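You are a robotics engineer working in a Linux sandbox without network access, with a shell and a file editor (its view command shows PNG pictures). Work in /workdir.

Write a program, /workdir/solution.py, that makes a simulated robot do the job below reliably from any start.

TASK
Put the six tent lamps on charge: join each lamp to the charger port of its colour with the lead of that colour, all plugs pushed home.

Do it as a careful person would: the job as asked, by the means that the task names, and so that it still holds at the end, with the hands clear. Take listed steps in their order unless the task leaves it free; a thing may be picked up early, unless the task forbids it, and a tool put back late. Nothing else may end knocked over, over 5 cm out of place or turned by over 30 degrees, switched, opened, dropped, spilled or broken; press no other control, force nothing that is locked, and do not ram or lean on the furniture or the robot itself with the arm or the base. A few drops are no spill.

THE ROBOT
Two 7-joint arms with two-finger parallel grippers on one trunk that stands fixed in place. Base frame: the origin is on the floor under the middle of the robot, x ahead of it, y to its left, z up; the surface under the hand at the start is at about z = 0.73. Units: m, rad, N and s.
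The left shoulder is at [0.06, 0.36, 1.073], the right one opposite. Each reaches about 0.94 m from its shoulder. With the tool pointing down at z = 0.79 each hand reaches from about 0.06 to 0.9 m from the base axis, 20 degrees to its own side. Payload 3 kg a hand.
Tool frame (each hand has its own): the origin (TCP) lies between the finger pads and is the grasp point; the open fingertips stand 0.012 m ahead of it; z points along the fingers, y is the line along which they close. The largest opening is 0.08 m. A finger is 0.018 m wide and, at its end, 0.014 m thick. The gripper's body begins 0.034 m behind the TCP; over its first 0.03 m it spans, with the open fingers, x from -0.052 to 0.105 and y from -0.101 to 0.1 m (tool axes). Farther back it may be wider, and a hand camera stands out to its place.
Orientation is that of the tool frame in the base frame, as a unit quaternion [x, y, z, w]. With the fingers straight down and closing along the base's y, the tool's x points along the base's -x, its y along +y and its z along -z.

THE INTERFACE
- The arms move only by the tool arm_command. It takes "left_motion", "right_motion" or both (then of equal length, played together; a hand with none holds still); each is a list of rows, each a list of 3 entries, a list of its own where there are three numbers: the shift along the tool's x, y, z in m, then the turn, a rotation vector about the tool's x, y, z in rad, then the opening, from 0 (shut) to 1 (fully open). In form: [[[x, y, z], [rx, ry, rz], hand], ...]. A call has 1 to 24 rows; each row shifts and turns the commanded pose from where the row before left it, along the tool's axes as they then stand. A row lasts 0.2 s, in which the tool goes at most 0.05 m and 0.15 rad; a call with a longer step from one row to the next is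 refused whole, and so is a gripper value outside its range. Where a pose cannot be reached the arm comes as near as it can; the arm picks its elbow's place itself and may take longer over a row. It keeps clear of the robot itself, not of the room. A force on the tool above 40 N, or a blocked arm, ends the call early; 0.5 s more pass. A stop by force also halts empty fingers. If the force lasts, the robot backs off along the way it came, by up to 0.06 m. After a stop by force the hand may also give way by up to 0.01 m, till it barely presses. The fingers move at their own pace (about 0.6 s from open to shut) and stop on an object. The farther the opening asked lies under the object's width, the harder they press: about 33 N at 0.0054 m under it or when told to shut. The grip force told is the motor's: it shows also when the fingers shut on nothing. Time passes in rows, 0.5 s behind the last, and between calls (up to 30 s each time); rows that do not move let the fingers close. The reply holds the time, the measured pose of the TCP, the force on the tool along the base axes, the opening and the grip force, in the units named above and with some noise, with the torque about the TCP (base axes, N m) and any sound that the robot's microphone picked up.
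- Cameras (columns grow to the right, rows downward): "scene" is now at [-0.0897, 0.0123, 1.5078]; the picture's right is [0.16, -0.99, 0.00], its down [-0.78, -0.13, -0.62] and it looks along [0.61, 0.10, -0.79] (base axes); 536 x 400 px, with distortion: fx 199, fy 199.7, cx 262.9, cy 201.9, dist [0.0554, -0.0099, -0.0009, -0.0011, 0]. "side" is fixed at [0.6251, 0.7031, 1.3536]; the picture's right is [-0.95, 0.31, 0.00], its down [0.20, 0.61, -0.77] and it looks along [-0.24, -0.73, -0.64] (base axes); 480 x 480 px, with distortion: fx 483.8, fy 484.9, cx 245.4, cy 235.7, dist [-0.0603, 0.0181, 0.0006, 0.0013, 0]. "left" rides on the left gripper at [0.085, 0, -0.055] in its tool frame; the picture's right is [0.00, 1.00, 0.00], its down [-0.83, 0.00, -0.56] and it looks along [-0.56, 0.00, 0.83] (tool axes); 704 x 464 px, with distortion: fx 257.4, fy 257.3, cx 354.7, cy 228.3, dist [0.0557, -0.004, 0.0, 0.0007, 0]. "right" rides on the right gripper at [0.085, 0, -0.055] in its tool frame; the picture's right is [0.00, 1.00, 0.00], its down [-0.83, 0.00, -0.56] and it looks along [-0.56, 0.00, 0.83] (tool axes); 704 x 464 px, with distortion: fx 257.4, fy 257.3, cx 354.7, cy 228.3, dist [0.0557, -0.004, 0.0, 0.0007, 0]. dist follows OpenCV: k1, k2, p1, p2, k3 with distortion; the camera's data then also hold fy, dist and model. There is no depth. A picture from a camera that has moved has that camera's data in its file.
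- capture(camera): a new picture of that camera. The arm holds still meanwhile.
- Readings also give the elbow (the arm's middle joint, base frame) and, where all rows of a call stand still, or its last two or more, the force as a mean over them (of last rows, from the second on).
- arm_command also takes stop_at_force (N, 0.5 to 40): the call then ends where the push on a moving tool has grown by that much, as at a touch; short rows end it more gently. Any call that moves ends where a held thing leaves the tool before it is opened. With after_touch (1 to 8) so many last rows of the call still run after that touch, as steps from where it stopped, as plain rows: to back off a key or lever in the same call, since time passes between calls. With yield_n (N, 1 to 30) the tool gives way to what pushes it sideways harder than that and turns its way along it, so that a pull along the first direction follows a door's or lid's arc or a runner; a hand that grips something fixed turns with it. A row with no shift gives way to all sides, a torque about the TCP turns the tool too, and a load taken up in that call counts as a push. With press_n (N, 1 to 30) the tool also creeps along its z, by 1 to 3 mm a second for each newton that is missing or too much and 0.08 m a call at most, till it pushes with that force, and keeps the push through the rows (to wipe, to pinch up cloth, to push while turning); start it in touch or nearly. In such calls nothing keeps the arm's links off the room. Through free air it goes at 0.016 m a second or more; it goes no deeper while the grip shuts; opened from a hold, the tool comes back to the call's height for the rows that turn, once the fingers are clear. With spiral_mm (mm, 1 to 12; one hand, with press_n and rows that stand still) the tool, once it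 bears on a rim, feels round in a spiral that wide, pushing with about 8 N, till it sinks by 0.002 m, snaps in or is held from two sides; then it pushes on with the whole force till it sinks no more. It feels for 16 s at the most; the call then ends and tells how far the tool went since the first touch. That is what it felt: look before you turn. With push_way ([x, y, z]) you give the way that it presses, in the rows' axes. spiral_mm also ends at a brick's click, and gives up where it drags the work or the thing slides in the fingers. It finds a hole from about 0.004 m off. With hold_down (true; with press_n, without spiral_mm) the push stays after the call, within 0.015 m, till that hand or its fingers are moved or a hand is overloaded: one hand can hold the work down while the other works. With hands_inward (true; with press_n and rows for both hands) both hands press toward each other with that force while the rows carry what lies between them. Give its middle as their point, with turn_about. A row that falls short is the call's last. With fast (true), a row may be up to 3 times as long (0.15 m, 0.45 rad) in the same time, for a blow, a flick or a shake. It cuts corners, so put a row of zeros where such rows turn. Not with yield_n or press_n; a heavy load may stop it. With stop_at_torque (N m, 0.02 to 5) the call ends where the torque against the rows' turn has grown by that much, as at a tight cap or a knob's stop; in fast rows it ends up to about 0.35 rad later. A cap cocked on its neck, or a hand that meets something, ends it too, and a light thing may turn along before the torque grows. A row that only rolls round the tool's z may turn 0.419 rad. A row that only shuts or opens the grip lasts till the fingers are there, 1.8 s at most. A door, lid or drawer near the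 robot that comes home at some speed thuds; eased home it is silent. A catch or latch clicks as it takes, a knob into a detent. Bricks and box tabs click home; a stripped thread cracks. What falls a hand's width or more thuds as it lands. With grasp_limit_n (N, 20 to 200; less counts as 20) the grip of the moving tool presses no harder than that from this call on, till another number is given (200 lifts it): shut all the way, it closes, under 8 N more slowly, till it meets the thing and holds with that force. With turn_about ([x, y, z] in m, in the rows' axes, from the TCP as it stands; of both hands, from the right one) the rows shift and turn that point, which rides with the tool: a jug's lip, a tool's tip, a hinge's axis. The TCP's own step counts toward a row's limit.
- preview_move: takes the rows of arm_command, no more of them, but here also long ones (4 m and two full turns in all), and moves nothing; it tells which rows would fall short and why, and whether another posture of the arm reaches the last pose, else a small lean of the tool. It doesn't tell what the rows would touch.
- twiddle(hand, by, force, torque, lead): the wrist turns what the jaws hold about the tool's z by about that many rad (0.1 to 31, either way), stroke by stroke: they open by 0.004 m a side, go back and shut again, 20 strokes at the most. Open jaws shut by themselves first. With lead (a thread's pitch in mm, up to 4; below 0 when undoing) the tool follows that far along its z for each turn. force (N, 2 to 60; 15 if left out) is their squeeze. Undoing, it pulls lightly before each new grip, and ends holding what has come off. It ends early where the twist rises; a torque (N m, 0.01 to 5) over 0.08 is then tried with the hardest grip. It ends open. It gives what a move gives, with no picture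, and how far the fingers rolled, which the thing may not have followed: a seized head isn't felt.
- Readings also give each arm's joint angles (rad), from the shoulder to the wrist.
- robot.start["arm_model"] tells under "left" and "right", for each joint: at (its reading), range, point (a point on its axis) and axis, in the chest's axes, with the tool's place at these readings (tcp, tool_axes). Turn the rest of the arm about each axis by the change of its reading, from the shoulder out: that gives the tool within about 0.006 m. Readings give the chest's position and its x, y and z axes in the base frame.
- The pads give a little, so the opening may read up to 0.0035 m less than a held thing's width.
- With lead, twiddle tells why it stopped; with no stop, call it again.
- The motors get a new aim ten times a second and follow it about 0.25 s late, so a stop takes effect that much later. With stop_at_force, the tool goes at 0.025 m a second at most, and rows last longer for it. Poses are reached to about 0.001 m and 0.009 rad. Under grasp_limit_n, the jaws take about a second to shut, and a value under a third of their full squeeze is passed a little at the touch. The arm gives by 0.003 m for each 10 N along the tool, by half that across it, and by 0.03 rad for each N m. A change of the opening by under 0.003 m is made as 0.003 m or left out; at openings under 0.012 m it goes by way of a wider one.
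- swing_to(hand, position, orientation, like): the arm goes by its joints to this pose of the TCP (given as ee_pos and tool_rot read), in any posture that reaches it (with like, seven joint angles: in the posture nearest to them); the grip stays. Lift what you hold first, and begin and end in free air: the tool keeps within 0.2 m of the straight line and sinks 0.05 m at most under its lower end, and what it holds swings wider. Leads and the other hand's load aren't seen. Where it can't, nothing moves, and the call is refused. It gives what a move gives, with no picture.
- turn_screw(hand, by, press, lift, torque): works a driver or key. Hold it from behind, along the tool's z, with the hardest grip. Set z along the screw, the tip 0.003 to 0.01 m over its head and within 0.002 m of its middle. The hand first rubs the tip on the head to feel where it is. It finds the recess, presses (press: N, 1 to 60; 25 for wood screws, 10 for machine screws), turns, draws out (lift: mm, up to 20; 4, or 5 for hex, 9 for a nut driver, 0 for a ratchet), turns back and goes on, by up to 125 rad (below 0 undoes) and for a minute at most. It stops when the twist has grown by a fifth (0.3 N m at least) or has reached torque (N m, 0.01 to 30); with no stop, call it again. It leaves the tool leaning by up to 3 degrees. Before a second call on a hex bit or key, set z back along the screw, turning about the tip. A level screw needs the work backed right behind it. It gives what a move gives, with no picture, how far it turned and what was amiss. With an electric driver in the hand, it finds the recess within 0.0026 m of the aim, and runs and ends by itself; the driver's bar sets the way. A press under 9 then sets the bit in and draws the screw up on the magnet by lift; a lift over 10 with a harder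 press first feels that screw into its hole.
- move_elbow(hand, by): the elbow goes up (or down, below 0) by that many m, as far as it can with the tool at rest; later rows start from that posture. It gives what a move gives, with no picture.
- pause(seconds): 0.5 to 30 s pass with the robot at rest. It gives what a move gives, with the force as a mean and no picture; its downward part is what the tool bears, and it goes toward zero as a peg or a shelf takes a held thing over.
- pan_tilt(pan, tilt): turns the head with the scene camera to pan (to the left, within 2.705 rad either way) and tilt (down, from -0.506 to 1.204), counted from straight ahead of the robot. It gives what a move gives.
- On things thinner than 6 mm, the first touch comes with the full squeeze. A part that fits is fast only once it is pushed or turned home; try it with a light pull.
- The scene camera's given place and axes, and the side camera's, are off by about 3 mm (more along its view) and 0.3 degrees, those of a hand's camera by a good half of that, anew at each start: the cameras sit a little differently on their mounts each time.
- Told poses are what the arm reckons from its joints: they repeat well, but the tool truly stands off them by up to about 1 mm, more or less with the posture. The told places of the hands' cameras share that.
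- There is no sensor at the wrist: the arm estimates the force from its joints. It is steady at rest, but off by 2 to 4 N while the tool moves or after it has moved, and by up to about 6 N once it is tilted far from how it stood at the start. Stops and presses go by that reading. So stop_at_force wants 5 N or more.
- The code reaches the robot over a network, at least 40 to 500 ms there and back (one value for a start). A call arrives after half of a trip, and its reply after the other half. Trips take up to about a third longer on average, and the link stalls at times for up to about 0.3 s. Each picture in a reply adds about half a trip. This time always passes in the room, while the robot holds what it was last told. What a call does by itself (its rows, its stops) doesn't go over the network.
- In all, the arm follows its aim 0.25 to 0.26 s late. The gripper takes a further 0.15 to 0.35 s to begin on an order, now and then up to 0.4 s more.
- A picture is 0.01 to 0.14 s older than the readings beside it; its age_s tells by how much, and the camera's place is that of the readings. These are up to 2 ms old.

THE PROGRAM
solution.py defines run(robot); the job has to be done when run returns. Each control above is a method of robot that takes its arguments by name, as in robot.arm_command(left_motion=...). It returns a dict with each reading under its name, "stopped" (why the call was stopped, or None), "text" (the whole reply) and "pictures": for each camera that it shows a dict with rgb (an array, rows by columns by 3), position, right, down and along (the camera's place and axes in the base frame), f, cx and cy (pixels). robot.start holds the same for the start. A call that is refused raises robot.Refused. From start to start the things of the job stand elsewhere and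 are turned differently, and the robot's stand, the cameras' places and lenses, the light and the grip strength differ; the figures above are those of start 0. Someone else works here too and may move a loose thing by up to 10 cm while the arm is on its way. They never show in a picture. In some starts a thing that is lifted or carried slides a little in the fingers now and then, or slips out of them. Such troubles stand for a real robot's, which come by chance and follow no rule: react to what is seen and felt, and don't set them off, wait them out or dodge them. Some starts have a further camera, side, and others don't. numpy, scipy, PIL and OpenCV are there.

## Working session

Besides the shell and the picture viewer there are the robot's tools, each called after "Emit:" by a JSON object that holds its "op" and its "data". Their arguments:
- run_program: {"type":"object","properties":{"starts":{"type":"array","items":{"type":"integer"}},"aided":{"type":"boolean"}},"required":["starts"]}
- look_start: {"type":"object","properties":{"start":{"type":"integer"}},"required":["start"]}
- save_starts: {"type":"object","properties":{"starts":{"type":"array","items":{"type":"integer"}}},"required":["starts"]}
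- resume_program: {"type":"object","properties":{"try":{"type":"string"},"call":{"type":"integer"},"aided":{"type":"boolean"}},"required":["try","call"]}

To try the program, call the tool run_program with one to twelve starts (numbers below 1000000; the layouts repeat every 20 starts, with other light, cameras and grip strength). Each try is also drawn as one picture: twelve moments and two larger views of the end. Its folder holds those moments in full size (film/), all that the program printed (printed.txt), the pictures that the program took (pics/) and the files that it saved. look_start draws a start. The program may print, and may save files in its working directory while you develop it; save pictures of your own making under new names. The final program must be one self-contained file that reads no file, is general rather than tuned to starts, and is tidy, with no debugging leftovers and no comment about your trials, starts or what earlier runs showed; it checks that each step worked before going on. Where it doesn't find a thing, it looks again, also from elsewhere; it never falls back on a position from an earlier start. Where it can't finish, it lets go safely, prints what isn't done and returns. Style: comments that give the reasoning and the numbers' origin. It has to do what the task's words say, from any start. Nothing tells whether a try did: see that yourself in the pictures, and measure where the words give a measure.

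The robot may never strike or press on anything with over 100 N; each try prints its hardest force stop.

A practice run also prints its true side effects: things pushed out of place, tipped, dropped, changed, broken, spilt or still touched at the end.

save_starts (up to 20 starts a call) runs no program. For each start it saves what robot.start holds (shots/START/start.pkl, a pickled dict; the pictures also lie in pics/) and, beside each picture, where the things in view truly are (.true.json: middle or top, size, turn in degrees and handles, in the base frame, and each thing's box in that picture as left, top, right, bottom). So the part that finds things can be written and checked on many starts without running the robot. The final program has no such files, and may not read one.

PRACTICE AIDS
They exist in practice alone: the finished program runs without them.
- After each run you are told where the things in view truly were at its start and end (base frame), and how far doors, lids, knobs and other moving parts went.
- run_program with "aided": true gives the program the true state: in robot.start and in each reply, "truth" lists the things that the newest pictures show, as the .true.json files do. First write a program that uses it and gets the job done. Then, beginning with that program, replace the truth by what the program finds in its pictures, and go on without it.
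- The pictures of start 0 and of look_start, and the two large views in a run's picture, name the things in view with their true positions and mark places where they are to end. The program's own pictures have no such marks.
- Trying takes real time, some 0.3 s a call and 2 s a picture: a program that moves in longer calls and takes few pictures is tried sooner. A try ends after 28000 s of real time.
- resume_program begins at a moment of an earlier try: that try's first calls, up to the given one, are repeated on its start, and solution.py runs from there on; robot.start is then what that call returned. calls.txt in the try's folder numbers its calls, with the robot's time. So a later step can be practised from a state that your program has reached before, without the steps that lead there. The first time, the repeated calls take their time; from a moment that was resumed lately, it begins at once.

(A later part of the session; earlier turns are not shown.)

View /workdir/dev/a.png

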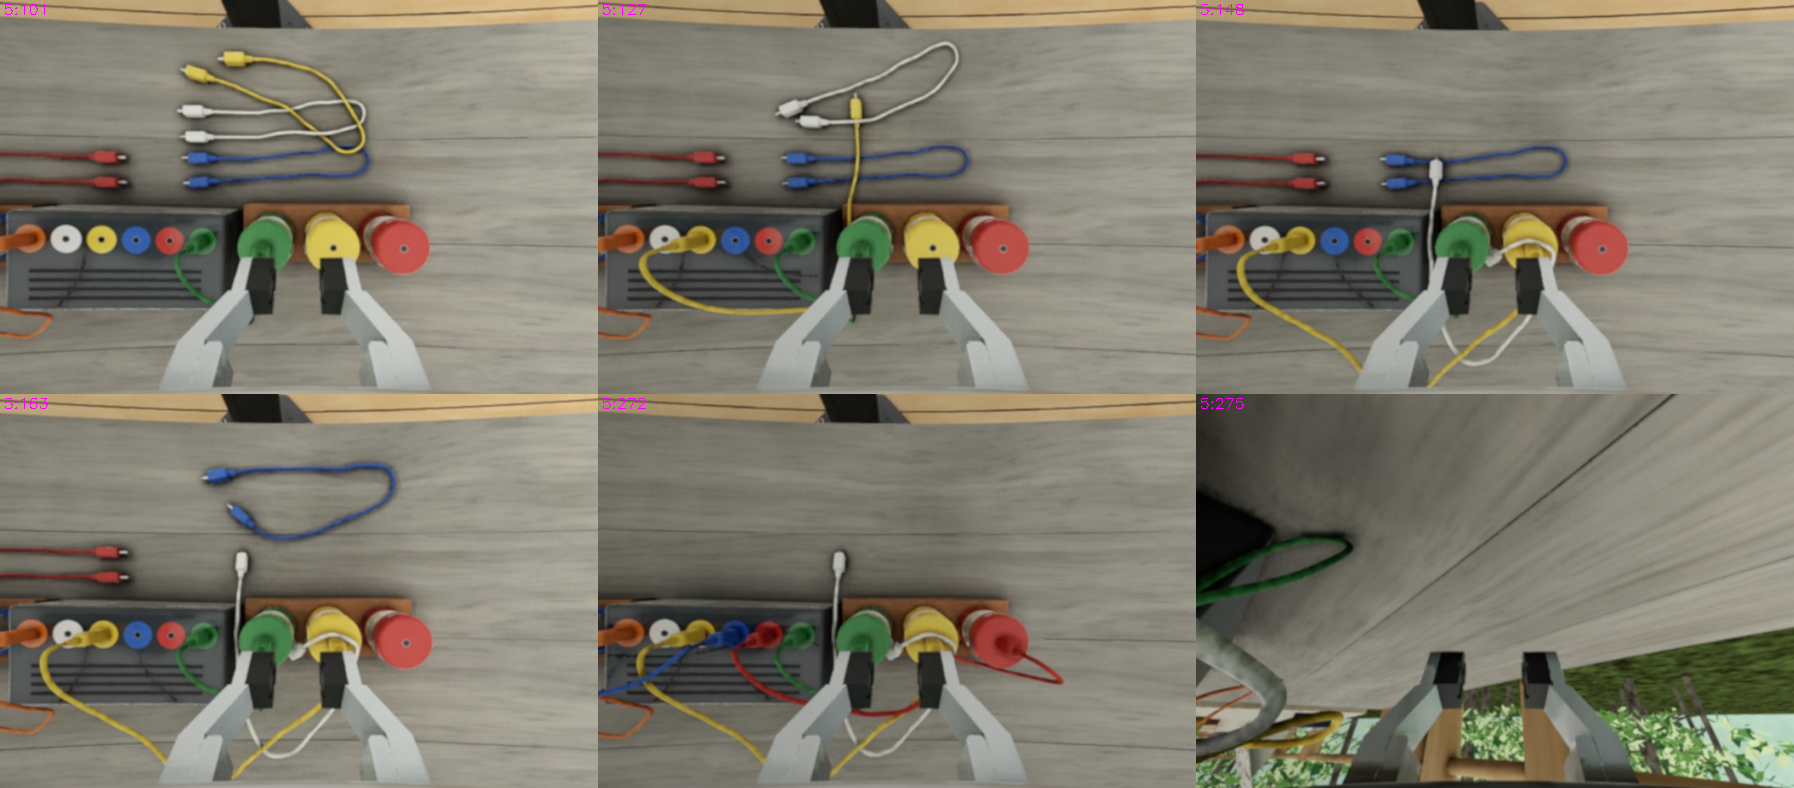

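```bash
cd /workdir; ls; ls src dev; wc -l src/*; cat src/a_head.py src/b_view.py src/c_holes.py
```

```text
dev
pics
runs
shots
solution.py
src
start0
dev:
a.png
b.png
base.py
build.sh
cam.py
cams.py
debug.py
exp1.py
exp2.py
exp3.py
exp_base.py
exp_data.py
exp_reach.py
kin.py
land.py
lg.sh
lib.py
m_left_0.png
m_left_1.png
m_left_2.png
m_left_3.png
m_right_0.png
m_right_1.png
m_right_2.png
m_right_3.png
m_scene_0.png
m_scene_1.png
m_scene_2.png
m_scene_3.png
m_side_0.png
m_side_1.png
m_side_2.png
m_side_3.png
mont.py
pk.py
plan.py
plans.png
show.py
t1.py
t2.py
t3.py
t4.py
t5.py
t6.py
t7.py
t8.py
t9.py
vs.py

src:
a_head.py
b_view.py
c_holes.py
d_table.py
e_rig.py
f_grasps.py
g_job.py
   50 src/a_head.py
   91 src/b_view.py
  117 src/c_holes.py
  188 src/d_table.py
  153 src/e_rig.py
   49 src/f_grasps.py
  348 src/g_job.py
  996 total
import itertools
from types import SimpleNamespace as Record

import cv2
import numpy as np
from scipy import ndimage, optimize, sparse, spatial
from scipy.sparse import csgraph
from scipy.spatial.transform import Rotation

DEG = np.pi / 180
UP = np.array([0.0, 0.0, 1.0])
DOWN = np.diag([-1.0, 1.0, -1.0])       # tool axes with the fingers straight down
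TABLE = 0.73


def turned(vector):
    return Rotation.from_rotvec(vector).as_matrix()


def heading(angle):
    return np.array([np.cos(angle), np.sin(angle), 0.0])


def wrapped(angle):
    return (angle + np.pi) % (2 * np.pi) - np.pi


def pose_at(point, yaw=0.0, pitch=0.0, roll=0.0):
    """A pose is x, y, z, yaw, pitch, roll. With all angles zero the fingers point down and
    close along y. Pitch above zero swings the fingertips toward the camera's side. Yaw is not
    wrapped, so a straight blend of two poses never turns the wrist through its stop."""
    return np.array([*point, yaw, pitch, roll], float)


def axes(pose):
    return Rotation.from_euler('ZXY', pose[[3, 5, 4]]).as_matrix() @ DOWN


def shifted(pose, shift):
    return pose + np.r_[shift, 0.0, 0.0, 0.0]


def blend(first, last, step=0.045, turn=0.14):
    """Poses from first (left out) to last, no farther apart than one row may go."""
    change = last - first
    count = max(np.linalg.norm(change[:3]) / step,
                (np.linalg.norm(change[3:]) + 0.4 * min(abs(change[3]), abs(change[5]))
                 + 0.4 * abs(np.sin(last[5] + first[5])) * min(abs(change[3]), abs(change[4]))) / turn)
    count = max(1, int(np.ceil(count - 1e-9)))
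    return [first + change * (i + 1) / count for i in range(count)]


# ---------------------------------------------------------------------------------- pictures

COLOURS = ('red', 'orange', 'yellow', 'green', 'blue', 'white')
CAMERA = np.array([0.085, 0.0, -0.055])      # the hand camera's place in the tool frame


def box_corners(xs, ys, zs):
    return np.array(list(itertools.product(xs, ys, zs)), float)


class Plan:
    """A square grid on a level plane; rows run along x and columns along y."""

    def __init__(self, low, high, cell=0.001):
        self.low, self.cell = np.array(low[:2], float), cell
        self.shape = tuple(np.ceil((np.array(high[:2]) - self.low) / cell).astype(int) + 1)

    def points(self, z):
        x, y = np.indices(self.shape) * self.cell
        return np.stack([x + self.low[0], y + self.low[1], np.full(self.shape, z)], -1)

    def place(self, index):
        return self.low + np.asarray(index) * self.cell

    def index(self, points):
        return (np.asarray(points)[..., :2] - self.low) / self.cell

    def sample(self, layer, points, order=1, outside=0.0):
        return ndimage.map_coordinates(layer, np.moveaxis(self.index(points), -1, 0),
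                                       order=order, cval=outside)


class View:
    """A picture of a hand camera with its geometry."""

    def __init__(self, picture, hand, tool, tool_axes, opening):
        self.hand, self.tool, self.tool_axes, self.opening = hand, tool, tool_axes, opening
        self.rgb = np.asarray(picture['rgb'], np.float32)
        self.focal = np.array([picture['f'], picture.get('fy', picture['f'])])
        self.centre = np.array([picture['cx'], picture['cy']])
        self.dist = np.array(picture.get('dist', np.zeros(5)), float)
        self.told = (np.array(picture['position'], float),
                     np.array([picture['right'], picture['down'], picture['along']], float))
        self.remount(np.zeros(6))
        self.clear = np.ones(self.rgb.shape[:2], np.uint8)
        self.clear[-36:] = 0                      # the edge of the palm
        for side in (1, -1):
            # A finger with 3 mm to spare: the pad, and the root that widens toward the palm.
            inner = opening / 2 - 0.003
            self.hide(tool + np.r_[
                box_corners((-0.012, 0.012), (side * inner, side * (inner + 0.02)), (0.015,)),
                box_corners((-0.014, 0.016), (side * inner, side * (inner + 0.035)), (-0.04,))
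            ] @ tool_axes.T)

    def remount(self, error):
        """Correct the told pose by the mount's error (a shift and a turn in camera axes)."""
        position, rows = self.told
        self.position = position + error[:3] @ rows
        self.rows = turned(error[3:]) @ rows

    def project(self, points):
        local = (np.asarray(points) - self.position) @ self.rows.T
        depth = np.maximum(local[..., 2], 1e-4)
        x, y = np.clip(local[..., 0] / depth, -2.5, 2.5), np.clip(local[..., 1] / depth, -2.5, 2.5)
        k1, k2, p1, p2, k3 = self.dist
        r2 = x * x + y * y
        held = np.minimum(r2, 3.0)                # the polynomial is valid inside the picture only
        gain = 1 + held * (k1 + held * (k2 + held * k3))
        return np.stack([x * gain + 2 * p1 * x * y + p2 * (r2 + 2 * x * x),
                         y * gain + p1 * (r2 + 2 * y * y) + 2 * p2 * x * y], -1) * self.focal + self.centre

    def on_plane(self, pixel, z):
        matrix = np.array([[self.focal[0], 0, self.centre[0]], [0, self.focal[1], self.centre[1]], [0, 0, 1]])
        flat = cv2.undistortPoints(np.array(pixel, float).reshape(1, 1, 2), matrix, self.dist)
        ray = np.append(flat.ravel(), 1) @ self.rows
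        return self.position + ray * (z - self.position[2]) / ray[2]

    def hide(self, corners, mask=None):
        """Blank out the convex body with these corners."""
        ahead = corners[(corners - self.position) @ self.rows[2] > 0.005]
        if len(ahead) >= 3:
            outline = cv2.convexHull(self.project(ahead).round().astype(np.int32))
            cv2.fillConvexPoly(self.clear if mask is None else mask, outline, 0)

    def warp(self, points, mask=None):
        """The colours seen at a 2-D array of points, and which of these points are in sight."""
        pixels = self.project(points).astype(np.float32)
        return (cv2.remap(self.rgb, pixels, None, cv2.INTER_LINEAR, borderMode=cv2.BORDER_REPLICATE),
                cv2.remap(self.clear if mask is None else mask, pixels, None, cv2.INTER_NEAREST) > 0)


# ----------------------------------------------------------------------------------- colours

# Hue (degrees) and chroma of the five paints, relative to the grey of the table.
PAINT = {'red': (0, 0.85), 'orange': (31, 1.0), 'yellow': (57, 0.88), 'green': (137, 0.6), 'blue': (222, 1.05)}


def ramp(value, low, high):
    return np.clip((value - low) / (high - low), 0.0, 1.0)


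def table_grey(view):
    """The table fills most of any downward picture; its colour is the white balance."""
    pixels = view.rgb[::4, ::4][view.clear[::4, ::4] > 0]
    high, low = pixels.max(1), pixels.min(1)
    pale = pixels[(high - low < 0.33 * high) & (high > 60)]
    return np.median(pale if len(pale) > 200 else pixels, axis=0).astype(np.float32)


def paint_layers(rgb, grey, light=1.0):
    """How much each pixel (0 to 1) shows each colour; light is the table's local brightness."""
    relative = (rgb / grey).astype(np.float32)
    hue, saturation, value = np.moveaxis(cv2.cvtColor(relative, cv2.COLOR_RGB2HSV), -1, 0)
    away = np.array([np.abs((hue - own + 180) % 360 - 180) for own, _ in PAINT.values()])
    nearest = np.where(away.min(0) < 40, away.argmin(0), -1)
    chroma = saturation * value / light
    layers = {name: (nearest == i) * ramp(chroma / full, 0.17, 0.5) * ramp(saturation, 0.15, 0.25)
              for i, (name, (_, full)) in enumerate(PAINT.items())}
    # White is about 1.5 times as bright as the table, unless the sensor clips before that.
    top = np.minimum(1.5, 252 / (grey.max() * light))
    layers['white'] = (ramp(relative.min(-1) / light, 1 + 0.2 * (top - 1), 1 + 0.7 * (top - 1))
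                       * (1 - ramp(saturation, 0.17, 0.25)))
    return {name: layer.astype(np.float32) for name, layer in layers.items()}


# ------------------------------------------------------------------------------------- holes

# Height of the face round a hole, and radius of its painted disc.
FACE = {'port': TABLE + 0.069, 'lamp': TABLE + 0.094}
DISC = {'port': 0.0145, 'lamp': 0.026}


def circle(radius, count=16):
    return radius * np.array([heading(a) for a in np.arange(count) * 2 * np.pi / count])


def find_holes(view):
    """Open holes in sight: a dark dot in an evenly painted disc. Gives {(kind, colour): pixel}."""
    grey = table_grey(view)
    plan = Plan(view.position - 0.42, view.position + 0.42)
    rgb, seen = view.warp(plan.points((FACE['port'] + FACE['lamp']) / 2))
    bright = cv2.GaussianBlur(rgb.max(-1), (0, 0), 1.0)
    rim = np.zeros((15, 15), np.uint8)
    cv2.circle(rim, (7, 7), 7, 1, 1)
    depth = 1 - bright / np.maximum(cv2.erode(bright, rim), 1)
    peaks = (depth > 0.15) & (depth == cv2.dilate(depth, np.ones((9, 9), np.uint8))) & seen
    found = {}
    for index in np.argwhere(peaks):
        pixel = view.project(np.append(plan.place(index), (FACE['port'] + FACE['lamp']) / 2))
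        for kind, radius in DISC.items():
            centre = view.on_plane(pixel, FACE[kind])
            rings = np.array([circle(share * radius) for share in (0.5, 0.72, 1.25)])
            colours, visible = view.warp(centre + rings)
            if not visible[:2].all():
                continue
            paint = np.median(colours[0], axis=0)
            alike = np.linalg.norm(colours - paint, axis=-1) < 0.17 * np.linalg.norm(paint)
            layers = paint_layers(paint[None, None], grey)
            colour = max(layers, key=lambda name: layers[name][0, 0])
            # A cable may cross the disc, but the disc has to end where one of its kind ends,
            # and a port has the charger's dark top all round it.
            score = alike[:2].mean() - 0.5 * alike[2].mean()
            on_charger = ((colours[2] / grey).max(-1) < 1.1).mean() > 0.6
            if (alike[:2].mean() > 0.8 and alike[2].mean() < 0.4 and layers[colour][0, 0] > 0.5
                    and (on_charger or kind == 'lamp') and score > found.get((kind, colour), (0,))[0]):
                found[kind, colour] = (score, dot_centre(view, centre))
    return {key: view.project(point) for key, (_, point) in found.items()}


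def dot_centre(view, point):
    """The middle of the dark dot near this point, to a fraction of a pixel."""
    for _ in range(3):
        points = Plan(point - 0.0055, point + 0.0055, 0.00025).points(point[2])
        bright = view.warp(points)[0].sum(-1)
        inside = np.linalg.norm(points - point, axis=-1) < 0.0052
        weight = np.maximum(0.88 * np.percentile(bright[inside], 80) - bright, 0) * inside + 1e-9
        point = np.tensordot(weight, points, 2) / weight.sum()
    return point


def adjust(sightings):
    """Fit the holes and the errors of both cameras' mounts to sightings (view, key, pixel).

    The mounts are off by about 2 mm and 0.2 degrees. Views with the wrist turned differently
    separate that from the holes' places. Gives the holes and each hand's correction."""
    keys = sorted({key for _, key, _ in sightings})
    first = {}
    for key in keys:                              # the sighting that most others agree with
        places = np.array([view.on_plane(pixel, FACE[key[0]]) for view, k, pixel in sightings[::-1] if k == key])
        first[key] = places[(spatial.distance.cdist(places, places) < 0.012).sum(1).argmax()]
    sightings = [(view, key, pixel) for view, key, pixel in sightings
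                 if np.linalg.norm(view.on_plane(pixel, FACE[key[0]]) - first[key]) < 0.012]
    views = {view for view, _, _ in sightings}
    spread = np.tile([0.0015] * 3 + [0.003] * 3, 2)

    def unpack(x):
        mounts = dict(zip(('left', 'right'), (x[:12] * spread).reshape(2, 6)))
        for view in views:
            view.remount(mounts[view.hand])
        return {key: first[key] + 0.001 * np.append(x[12 + 2 * i:14 + 2 * i], 0) for i, key in enumerate(keys)}, mounts

    def misfit(x):
        holes, _ = unpack(x)
        return np.concatenate([x[:12]] + [(view.project(holes[key]) - pixel) / 0.5 for view, key, pixel in sightings])

    return unpack(optimize.least_squares(misfit, np.zeros(12 + 2 * len(keys)), loss='soft_l1', f_scale=2.0).x)
```

```bash
cd /workdir; cat src/d_table.py
```

```text
# ------------------------------------------------------------------------ the charger and lamps

class Block:
    """An upright box on the table, round a point: so far in front, behind and to each side."""

    def __init__(self, origin, yaw, front, back, half, top):
        self.origin, self.top = np.append(origin[:2], 0), top
        self.rows = turned(UP * yaw).T
        self.low, self.high = np.array([-front, -half, TABLE]), np.array([back, half, top])

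    def corners(self, spare=0.0):
        return self.origin + box_corners(*zip(self.low - spare, self.high + spare)) @ self.rows

    def gap(self, points):
        """Distance of points from the box, below zero inside it."""
        local = (points - self.origin) @ self.rows.T
        out = np.maximum(self.low - local, local - self.high)
        return np.linalg.norm(np.maximum(out, 0), axis=-1) + np.minimum(out.max(-1), 0)


def row_yaw(holes):
    """The direction square to the line of ports, away from the robot."""
    ports = np.array([point for (kind, _), point in holes.items() if kind == 'port'])
    return -np.arctan(np.polyfit(ports[:, 1], ports[:, 0], 1)[0])


def row_blocks(holes, filled):
    """The charger, the lamps in their racks, and the plugs that stand in them."""
    ports = np.array([point for (kind, _), point in holes.items() if kind == 'port'])
    blocks = [Block(ports.mean(0), row_yaw(holes), 0.029, 0.075, 0.12, FACE['port'])]
    for key, point in holes.items():
        if key[0] == 'lamp':
            blocks += [Block(point, 0, 0.029, 0.029, 0.029, FACE['lamp']),
                       Block(point, 0, 0.042, 0.042, 0.046, TABLE + 0.022)]
        if key in filled:
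            blocks.append(Block(point, 0, 0.007, 0.007, 0.007, point[2] + 0.04))
    return blocks


def table_outline(views, point):
    """Corners of as much of the table as the views show: the grey surface round this point."""
    plan = Plan(point - [0.45, 0.95, 0], point + [0.45, 0.95, 0], 0.002)
    wood = np.zeros(plan.shape, np.uint8)
    for view in views:
        rgb, seen = view.warp(plan.points(TABLE))
        relative = cv2.GaussianBlur(rgb, (0, 0), 1.0) / table_grey(view)
        high, low = relative.max(-1), relative.min(-1)
        wood |= seen & (high - low < 0.13 * high) & (low > 0.62) & (high < 1.45)
    wood = cv2.morphologyEx(wood, cv2.MORPH_OPEN, np.ones((5, 5), np.uint8))
    wood = cv2.morphologyEx(wood, cv2.MORPH_CLOSE, np.ones((9, 9), np.uint8))
    parts, _ = ndimage.label(cv2.morphologyEx(wood, cv2.MORPH_OPEN, np.ones((21, 21), np.uint8)))
    largest = np.bincount(parts[parts > 0]).argmax()
    inner = ndimage.binary_erosion(parts == largest, iterations=3)
    return plan.place(cv2.convexHull(np.argwhere(inner).astype(np.int32))[:, 0])


# ----------------------------------------------------------------------------- leads on the table

# A plug, along its axis from the middle of its body: pin, body (13 mm square), strain relief.
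PIN_TIP, BODY, RELIEF, PLUG_HALF = 0.023, 0.0138, 0.024, 0.0065
LYING = TABLE + PLUG_HALF
CABLE_LENGTH = 0.43


class TableMap:
    """What lies on the table, from one or more views, drawn at the height of a lying plug's axis."""

    def __init__(self, views, blocks, outline, plan):
        self.plan = plan
        points = plan.points(LYING)
        inside = np.zeros(plan.shape, np.uint8)
        cv2.fillConvexPoly(inside, plan.index(outline)[:, ::-1].round().astype(np.int32), 1)
        best = np.full(plan.shape, np.inf)
        self.layers = {colour: np.zeros(plan.shape, np.float32) for colour in COLOURS}
        self.eye = np.zeros(plan.shape + (3,), np.float32)
        self.rgb = np.zeros(plan.shape + (3,), np.float32)
        for view in views:
            clear = view.clear.copy()
            for block in blocks:
                view.hide(block.corners(0.002), clear)
            rgb, seen = view.warp(points, clear)
            sight = points - view.position
            cost = np.linalg.norm(sight, axis=-1) ** 2 / -sight[..., 2]
            seen &= (inside > 0) & (cost < 0.8)
            if not seen.any():
                continue
            grey = table_grey(view)
            # Shading and vignetting change slowly. The upper quartile over 0.1 m follows them,
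            # and neither the leads nor their shadows.
            bright = (rgb / grey).min(-1)
            skip = round(0.005 / plan.cell)
            coarse = np.where(seen, bright, np.median(bright[seen]))[::skip, ::skip]
            light = cv2.resize(ndimage.percentile_filter(coarse, 72, size=21), plan.shape[::-1]).clip(0.5)
            use = seen & (cost < best)
            for colour, layer in paint_layers(rgb, grey, light).items():
                self.layers[colour][use] = layer[use]
            best[use], self.eye[use], self.rgb[use] = cost[use], view.position, rgb[use]
        self.seen = np.isfinite(best)
        self.inland = ndimage.distance_transform_edt(inside) * plan.cell

    def leads(self, without=None):
        return np.minimum(sum(layer for colour, layer in self.layers.items() if colour != without), 1)

    def share(self, layer, point, yaw, along, across):
        """How much of two mirrored strips beside a point is covered in this layer."""
        u, v = np.meshgrid(np.linspace(*along, 15), np.outer((1, -1), np.linspace(*across, 12)))
        return self.plan.sample(layer, point + u[..., None] * heading(yaw) + v[..., None] * heading(yaw + np.pi / 2)).mean()

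    def breaks(self, colour):
        """How often other leads pass over this one: each cuts its picture in two."""
        def solid(name):                          # without colour fringes, and without the white pins
            mask = cv2.GaussianBlur(self.layers[name], (0, 0), 1.0) > 0.35
            parts, _ = ndimage.label(mask, np.ones((3, 3)))
            return mask & (np.bincount(parts.ravel())[parts] > (110 if name == 'white' else 50))

        own = solid(colour)
        others = np.any([solid(name) for name in COLOURS if name != colour], axis=0)
        joined = ndimage.binary_dilation(own, iterations=4) & ~ndimage.binary_dilation(others) | own
        parts, _ = ndimage.label(np.pad(joined | ~self.seen, 1, constant_values=True), np.ones((3, 3)))
        return max(len(np.unique(parts[1:-1, 1:-1][own & ndimage.binary_dilation(others, iterations=4)])) - 1, 0)

    def cable_points(self, colour):
        """Points along the middle of this lead's cable, each with the cable's direction."""
        layer, cell = self.layers[colour], self.plan.cell
        thin = (cv2.GaussianBlur(layer, (0, 0), 0.0015 / cell) > 0.45) & (cv2.GaussianBlur(layer, (0, 0), 0.0055 / cell) < 0.45)
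        cells = self.plan.place(np.argwhere(thin & (self.inland > 0.02)))
        found = []
        for place in cells:
            if all(np.linalg.norm(place - point[:2]) > 0.005 for point, _ in found):
                near = cells[np.linalg.norm(cells - place, axis=1) < 0.009]
                if len(near) * cell ** 2 > 0.000035:      # 12 mm of cable at the least
                    spread, ways = np.linalg.eigh(np.cov(near.T))
                    if spread[1] > 4 * spread[0]:
                        found.append((np.append(near.mean(0), TABLE), np.arctan2(ways[1, 1], ways[0, 1])))
        return found

    def plug_misfit(self, colour, spot, eye):
        """Seen minus expected outline of a plug at spot = (x, y, direction of its pin)."""
        u, v = np.mgrid[-0.029:0.0281:0.001, -0.012:0.0121:0.001]
        along, across = heading(spot[2])[:2], heading(spot[2] + np.pi / 2)[:2]
        # Seen at a slant, the body's sides add to its outline, evenly about its middle.
        slant = (spot[:2] - eye[:2]) / (eye[2] - LYING)
        sideways, endways = abs(slant @ across), abs(slant @ along)
        round_gain = np.hypot(1, sideways)
        half = 0.0035 * (1 + sideways) + 0.003 * round_gain

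        def bar(low, high, width):
            return np.prod([ramp(d, -0.0012, 0.0012) for d in (u - low, high - u, width - abs(v))], axis=0)

        shape = np.maximum.reduce([bar(-BODY - 0.005 * endways, BODY + 0.004 * endways, half),
                                   bar(-RELIEF, 0, (0.0045 + 0.13 * (u + BODY)) * round_gain),
                                   bar(-0.04, 0, 0.002 * round_gain)])
        pin = bar(BODY - 0.002, PIN_TIP, 0.0023 * round_gain) * (1 - shape)
        points = spot[:2] + u[..., None] * along + v[..., None] * across
        own = self.plan.sample(self.layers[colour], points)
        white = own if colour == 'white' else self.plan.sample(self.layers['white'], points)
        other = sum(self.plan.sample(self.layers[c], points) for c in PAINT if c != colour) + white * (colour != 'white')
        misfit = (own - shape - (pin if colour == 'white' else 0)) * (1 - 0.6 * shape * np.minimum(other, 1))
        return np.append(misfit, 0.7 * pin * (1 - white)) / np.sqrt((shape ** 2).sum())

    def plugs(self, colour, count):
        """The best fits of a lying plug of this colour, at most count of them."""
        cell = self.plan.cell
        thick = cv2.GaussianBlur(self.layers[colour], (0, 0), 0.0055 / cell)
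        size = 2 * int(0.005 / cell) + 1
        peaks = np.argwhere((thick > 0.5) & (thick == cv2.dilate(thick, np.ones((size, size), np.uint8))))
        fits = []
        for index in sorted(peaks, key=lambda i: -thick[tuple(i)])[:8]:
            eye, start = self.eye[tuple(index)], self.plan.place(index)
            if not self.seen[tuple(index)]:
                continue
            yaw = min(np.arange(24) * np.pi / 12,
                      key=lambda a: (self.plug_misfit(colour, np.append(start, a), eye) ** 2).sum())
            for guess in (yaw, yaw + np.pi):
                scale = np.array([0.001, 0.001, 0.07])
                origin = np.append(start, guess) - 10 * scale
                fit = optimize.least_squares(lambda x: self.plug_misfit(colour, origin + x * scale, eye),
                                             np.full(3, 10.0), diff_step=0.03, xtol=2e-3, ftol=1e-3, max_nfev=20)
                x, y, angle = origin + fit.x * scale
                fits.append(Record(colour=colour, point=np.array([x, y, LYING]), yaw=wrapped(angle),
                                   quality=1 - 2 * fit.cost))
        found = []
        for plug in sorted(fits, key=lambda p: -p.quality):
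            if plug.quality > 0.55 and all(np.linalg.norm(plug.point - p.point) > 0.0115 for p in found):
                found.append(plug)
        return found[:count]
```

```bash
cd /workdir; cat src/e_rig.py src/f_grasps.py
```

```text
# ---------------------------------------------------------------------------------- the robot

SIDE = {'left': 1, 'right': -1}
OTHER = {'left': 'right', 'right': 'left'}
FULL_OPENING = 0.08
REACH = 0.70            # shoulder to wrist; upper arm and forearm add up to 0.72 m

# The hand as spheres (x, y, z, radius) in the tool frame: the edges of the palm, the box on its
# back, the camera and the wrist.
HAND_BODY = np.array(
    [(x * s, y, z, 0.0) for y in np.linspace(-0.1, 0.1, 21) for s in (1, -1)
     for x, z in ((0.018, -0.034), (0.03, -0.055), (0.032, -0.08), (0.032, -0.1))]
    + [(-0.052, y, z, 0.0) for y in (-0.017, 0.017) for z in (-0.046, -0.07, -0.1)]
    + [(*CAMERA, 0.024), (0, 0, -0.13, 0.048), (0, 0, -0.17, 0.05), (0, 0, -0.22, 0.06)])


def hand_gap(pose, blocks, opening=0.02):
    """The least distance between the hand at this pose and the blocks."""
    fingers = [(0, s * (opening / 2 + 0.007), z, 0.011) for s in (1, -1) for z in (0.004, -0.015)]
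    body = np.r_[HAND_BODY, fingers]
    points = pose[:3] + body[:, :3] @ axes(pose).T
    return min((block.gap(points) - body[:, 3]).min() for block in blocks)


def camera_pose(place, yaw, pitch):
    """The pose that puts the hand's camera at this place."""
    pose = pose_at(place, yaw, pitch)
    return shifted(pose, -axes(pose) @ CAMERA)


class Setback(Exception):
    """A step did not work; the job goes on from a new look at the table."""


class Rig:
    """Absolute poses on top of the robot's relative rows."""

    def __init__(self, robot):
        self.robot, self.reading = robot, robot.start
        self.aim = {hand: np.zeros(6) for hand in SIDE}
        self.aim = {hand: self.pose(hand) for hand in SIDE}
        self.opening = {hand: FULL_OPENING for hand in SIDE}
        self.mount = {hand: np.zeros(6) for hand in SIDE}
        self.shoulder = {hand: np.add(robot.start['chest position'], robot.start['arm_model'][hand]['point'][1])
                         for hand in SIDE}
        self.posture = {hand: robot.start[hand + '_joint angles'] for hand in SIDE}
        self.sounds = []

    def note(self, reply):
        self.reading = reply
        self.sounds += [line for line in reply['text'].splitlines() if line.startswith('heard')]

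    def heard(self, sound, since):
        return any(sound in line for line in self.sounds[since:])

    def pose(self, hand):
        """The measured pose, with the yaw on the same turn as the aim's."""
        yaw, roll, pitch = (Rotation.from_quat(self.reading[hand + '_tool_rot'])
                            * Rotation.from_matrix(DOWN)).as_euler('ZXY')
        return pose_at(self.reading[hand + '_ee_pos'], self.aim[hand][3] + wrapped(yaw - self.aim[hand][3]), pitch, roll)

    def width(self, hand):
        return self.reading[hand + '_grip_width']

    def stretch(self, hand, pose):
        """From shoulder to wrist, which is 0.207 m behind the TCP and 0.088 m to the side."""
        fingers = axes(pose)[:, 2]
        span = pose[:3] - 0.207 * fingers - self.shoulder[hand]
        return np.hypot(span @ fingers, np.linalg.norm(np.cross(span, fingers)) - 0.088)

    def drawn_in(self, hand, pose):
        """A pose in free air, moved toward the shoulder as far as is needed to reach it."""
        inward = (self.shoulder[hand] - pose[:3]) * [1, 1, 0]
        for _ in range(60):
            if self.stretch(hand, pose) < REACH - 0.02:
                break
            pose = shifted(pose, 0.005 * inward / np.linalg.norm(inward))
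        return pose

    def row(self, hand, first, last):
        frame = axes(first)
        return [((last - first)[:3] @ frame).tolist(),
                Rotation.from_matrix(frame.T @ axes(last)).as_rotvec().tolist(),
                float(self.opening[hand] / FULL_OPENING)]

    def steps(self, hand, way, step=0.045):
        poses = [self.aim[hand]]
        for pose in way:
            poses += blend(poses[-1], pose, step)
        return poses

    def play(self, tracks, **options):
        """Run lists of poses, one row apart. False if something stopped a hand on its way."""
        length = max(map(len, tracks.values()))
        tracks = {hand: poses + poses[-1:] * (length - len(poses)) for hand, poses in tracks.items()}
        for at in range(0, length - 1, 24):
            parts = {hand: poses[at:at + 25] for hand, poses in tracks.items()}
            self.note(self.robot.arm_command(
                **{hand + '_motion': [self.row(hand, a, b) for a, b in zip(poses, poses[1:])]
                   for hand, poses in parts.items()}, **options))
            self.aim.update({hand: poses[-1] for hand, poses in parts.items()})
            # Rows count from the commanded pose, which the robot resets where it is held up.
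            short = [hand for hand in parts if self.reading['stopped'] or f'{hand} hand out of reach' in self.reading['text']]
            self.aim.update({hand: self.pose(hand) for hand in short})
            if short:
                return False
        return True

    def move(self, hand, *way, step=0.045, **options):
        return self.play({hand: self.steps(hand, way, step)}, **options)

    def move_both(self, ways):
        return self.play({hand: self.steps(hand, way) for hand, way in ways.items()})

    def glide(self, hand, pose):
        """Move with a smooth start and stop. A hanging lead swings with a period of 1.4 s; a
        raised-cosine speed over three periods leaves about 1 % of the way as swing."""
        first = self.aim[hand]
        time = np.linspace(0, 1, 1 + max(20, 2 * len(blend(first, pose))))
        return self.play({hand: [first + share * (pose - first) for share in time - np.sin(2 * np.pi * time) / (2 * np.pi)]})

    def grip(self, hand, opening):
        self.opening[hand] = opening
        self.play({hand: [self.aim[hand]] * 2})
        return self.width(hand)

    def swing_out_elbow(self, hand):
        """With the elbow upright, tilting the fingers forward bends the wrist back to its stop.
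        With the elbow off to one side, the wrist rolls over instead and keeps 0.4 rad in hand."""
        line = self.aim[hand][:3] - self.shoulder[hand]
        aside = np.cross(line, self.reading[hand + '_elbow'] - self.shoulder[hand])[2] / np.hypot(*line[:2])
        if abs(aside) < 0.18:
            self.note(self.robot.move_elbow(hand=hand, by=-0.09))

    def settle(self, hand, pose):
        """Go to a pose high in free air, in the upright posture that the arm had at the start."""
        try:
            self.note(self.robot.swing_to(hand=hand, position=pose[:3].tolist(), like=self.posture[hand],
                                          orientation=Rotation.from_matrix(axes(pose)).as_quat().tolist()))
        except self.robot.Refused:
            return self.move(hand, pose)
        self.aim[hand] = pose
        if self.reading['stopped']:
            self.aim[hand] = self.pose(hand)
        return not self.reading['stopped']

    def look(self, hand):
        pose = self.pose(hand)
        view = View(self.robot.capture(camera=hand)['pictures'][hand], hand, pose[:3], axes(pose), self.width(hand))
        view.remount(self.mount[hand])
        return view


# ------------------------------------------------------------------------------ ways to take hold

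# A lying plug is taken with the fingers leaning 45 degrees over its cable. Leaning 45 degrees the
# other way then stands it upright, so no regrasp is needed. More lean would put the palm on the
# table. Less lean needs less room behind the plug, but lowers the camera at the hole.
LEANS = (45 * DEG, 35 * DEG)
PLUG_OPENING, CABLE_OPENING = 0.02, 0.026
PLUG_WIDTH = (0.0105, 0.0145)       # as the jaws read it; a cable caught with it adds 3 mm
CABLE_WIDTH = (0.0008, 0.0055)
CLEARANCE = 0.006


def wrist_yaw(hand, yaw):
    """The turn of this yaw that the wrist can do: 200 degrees inward, 160 outward."""
    return SIDE[hand] * (wrapped(SIDE[hand] * yaw + 20 * DEG) - 20 * DEG)


def plug_grasp(hand, point, yaw, lean):
    """The pads sit 4 mm behind the body's middle, their lowest edge 1 mm over the table."""
    return pose_at([*(point - 0.004 * heading(yaw))[:2], TABLE + 0.016], wrist_yaw(hand, yaw + np.pi), lean)


def cable_grasp(hand, point, yaw, pitch):
    """The fingertips' lowest edge, 12 mm ahead of the TCP, comes down on the table beside the cable."""
    pose = pose_at(point - 0.0005 * UP, wrist_yaw(hand, yaw), pitch)
    return shifted(pose, -axes(pose) @ [-0.009 * np.sign(pitch), 0, 0.012])


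def backed_off(pose, distance):
    """Back along the fingers, and a little higher."""
    return shifted(pose, distance * (0.3 * UP - 0.8 * axes(pose)[:, 2]))


def hold_of(plug, pose):
    """How a lying plug sits in a hand that has closed on it: the jaws centre it between them."""
    return Record(tip=(plug.point + PIN_TIP * heading(plug.yaw) - pose[:3]) @ axes(pose) * [1, 0, 1], lean=pose[4])


def upright(hold, place):
    """The pose that holds a plug upright with its tip at this place."""
    pose = pose_at(place, 0, hold.lean - 90 * DEG)
    return shifted(pose, -axes(pose) @ hold.tip)


def room(pose, blocks):
    """The hand's least distance from the blocks at a grasp and on its way there."""
    return min(hand_gap(backed_off(pose, distance), blocks) for distance in (0, 0.03, 0.06))
```

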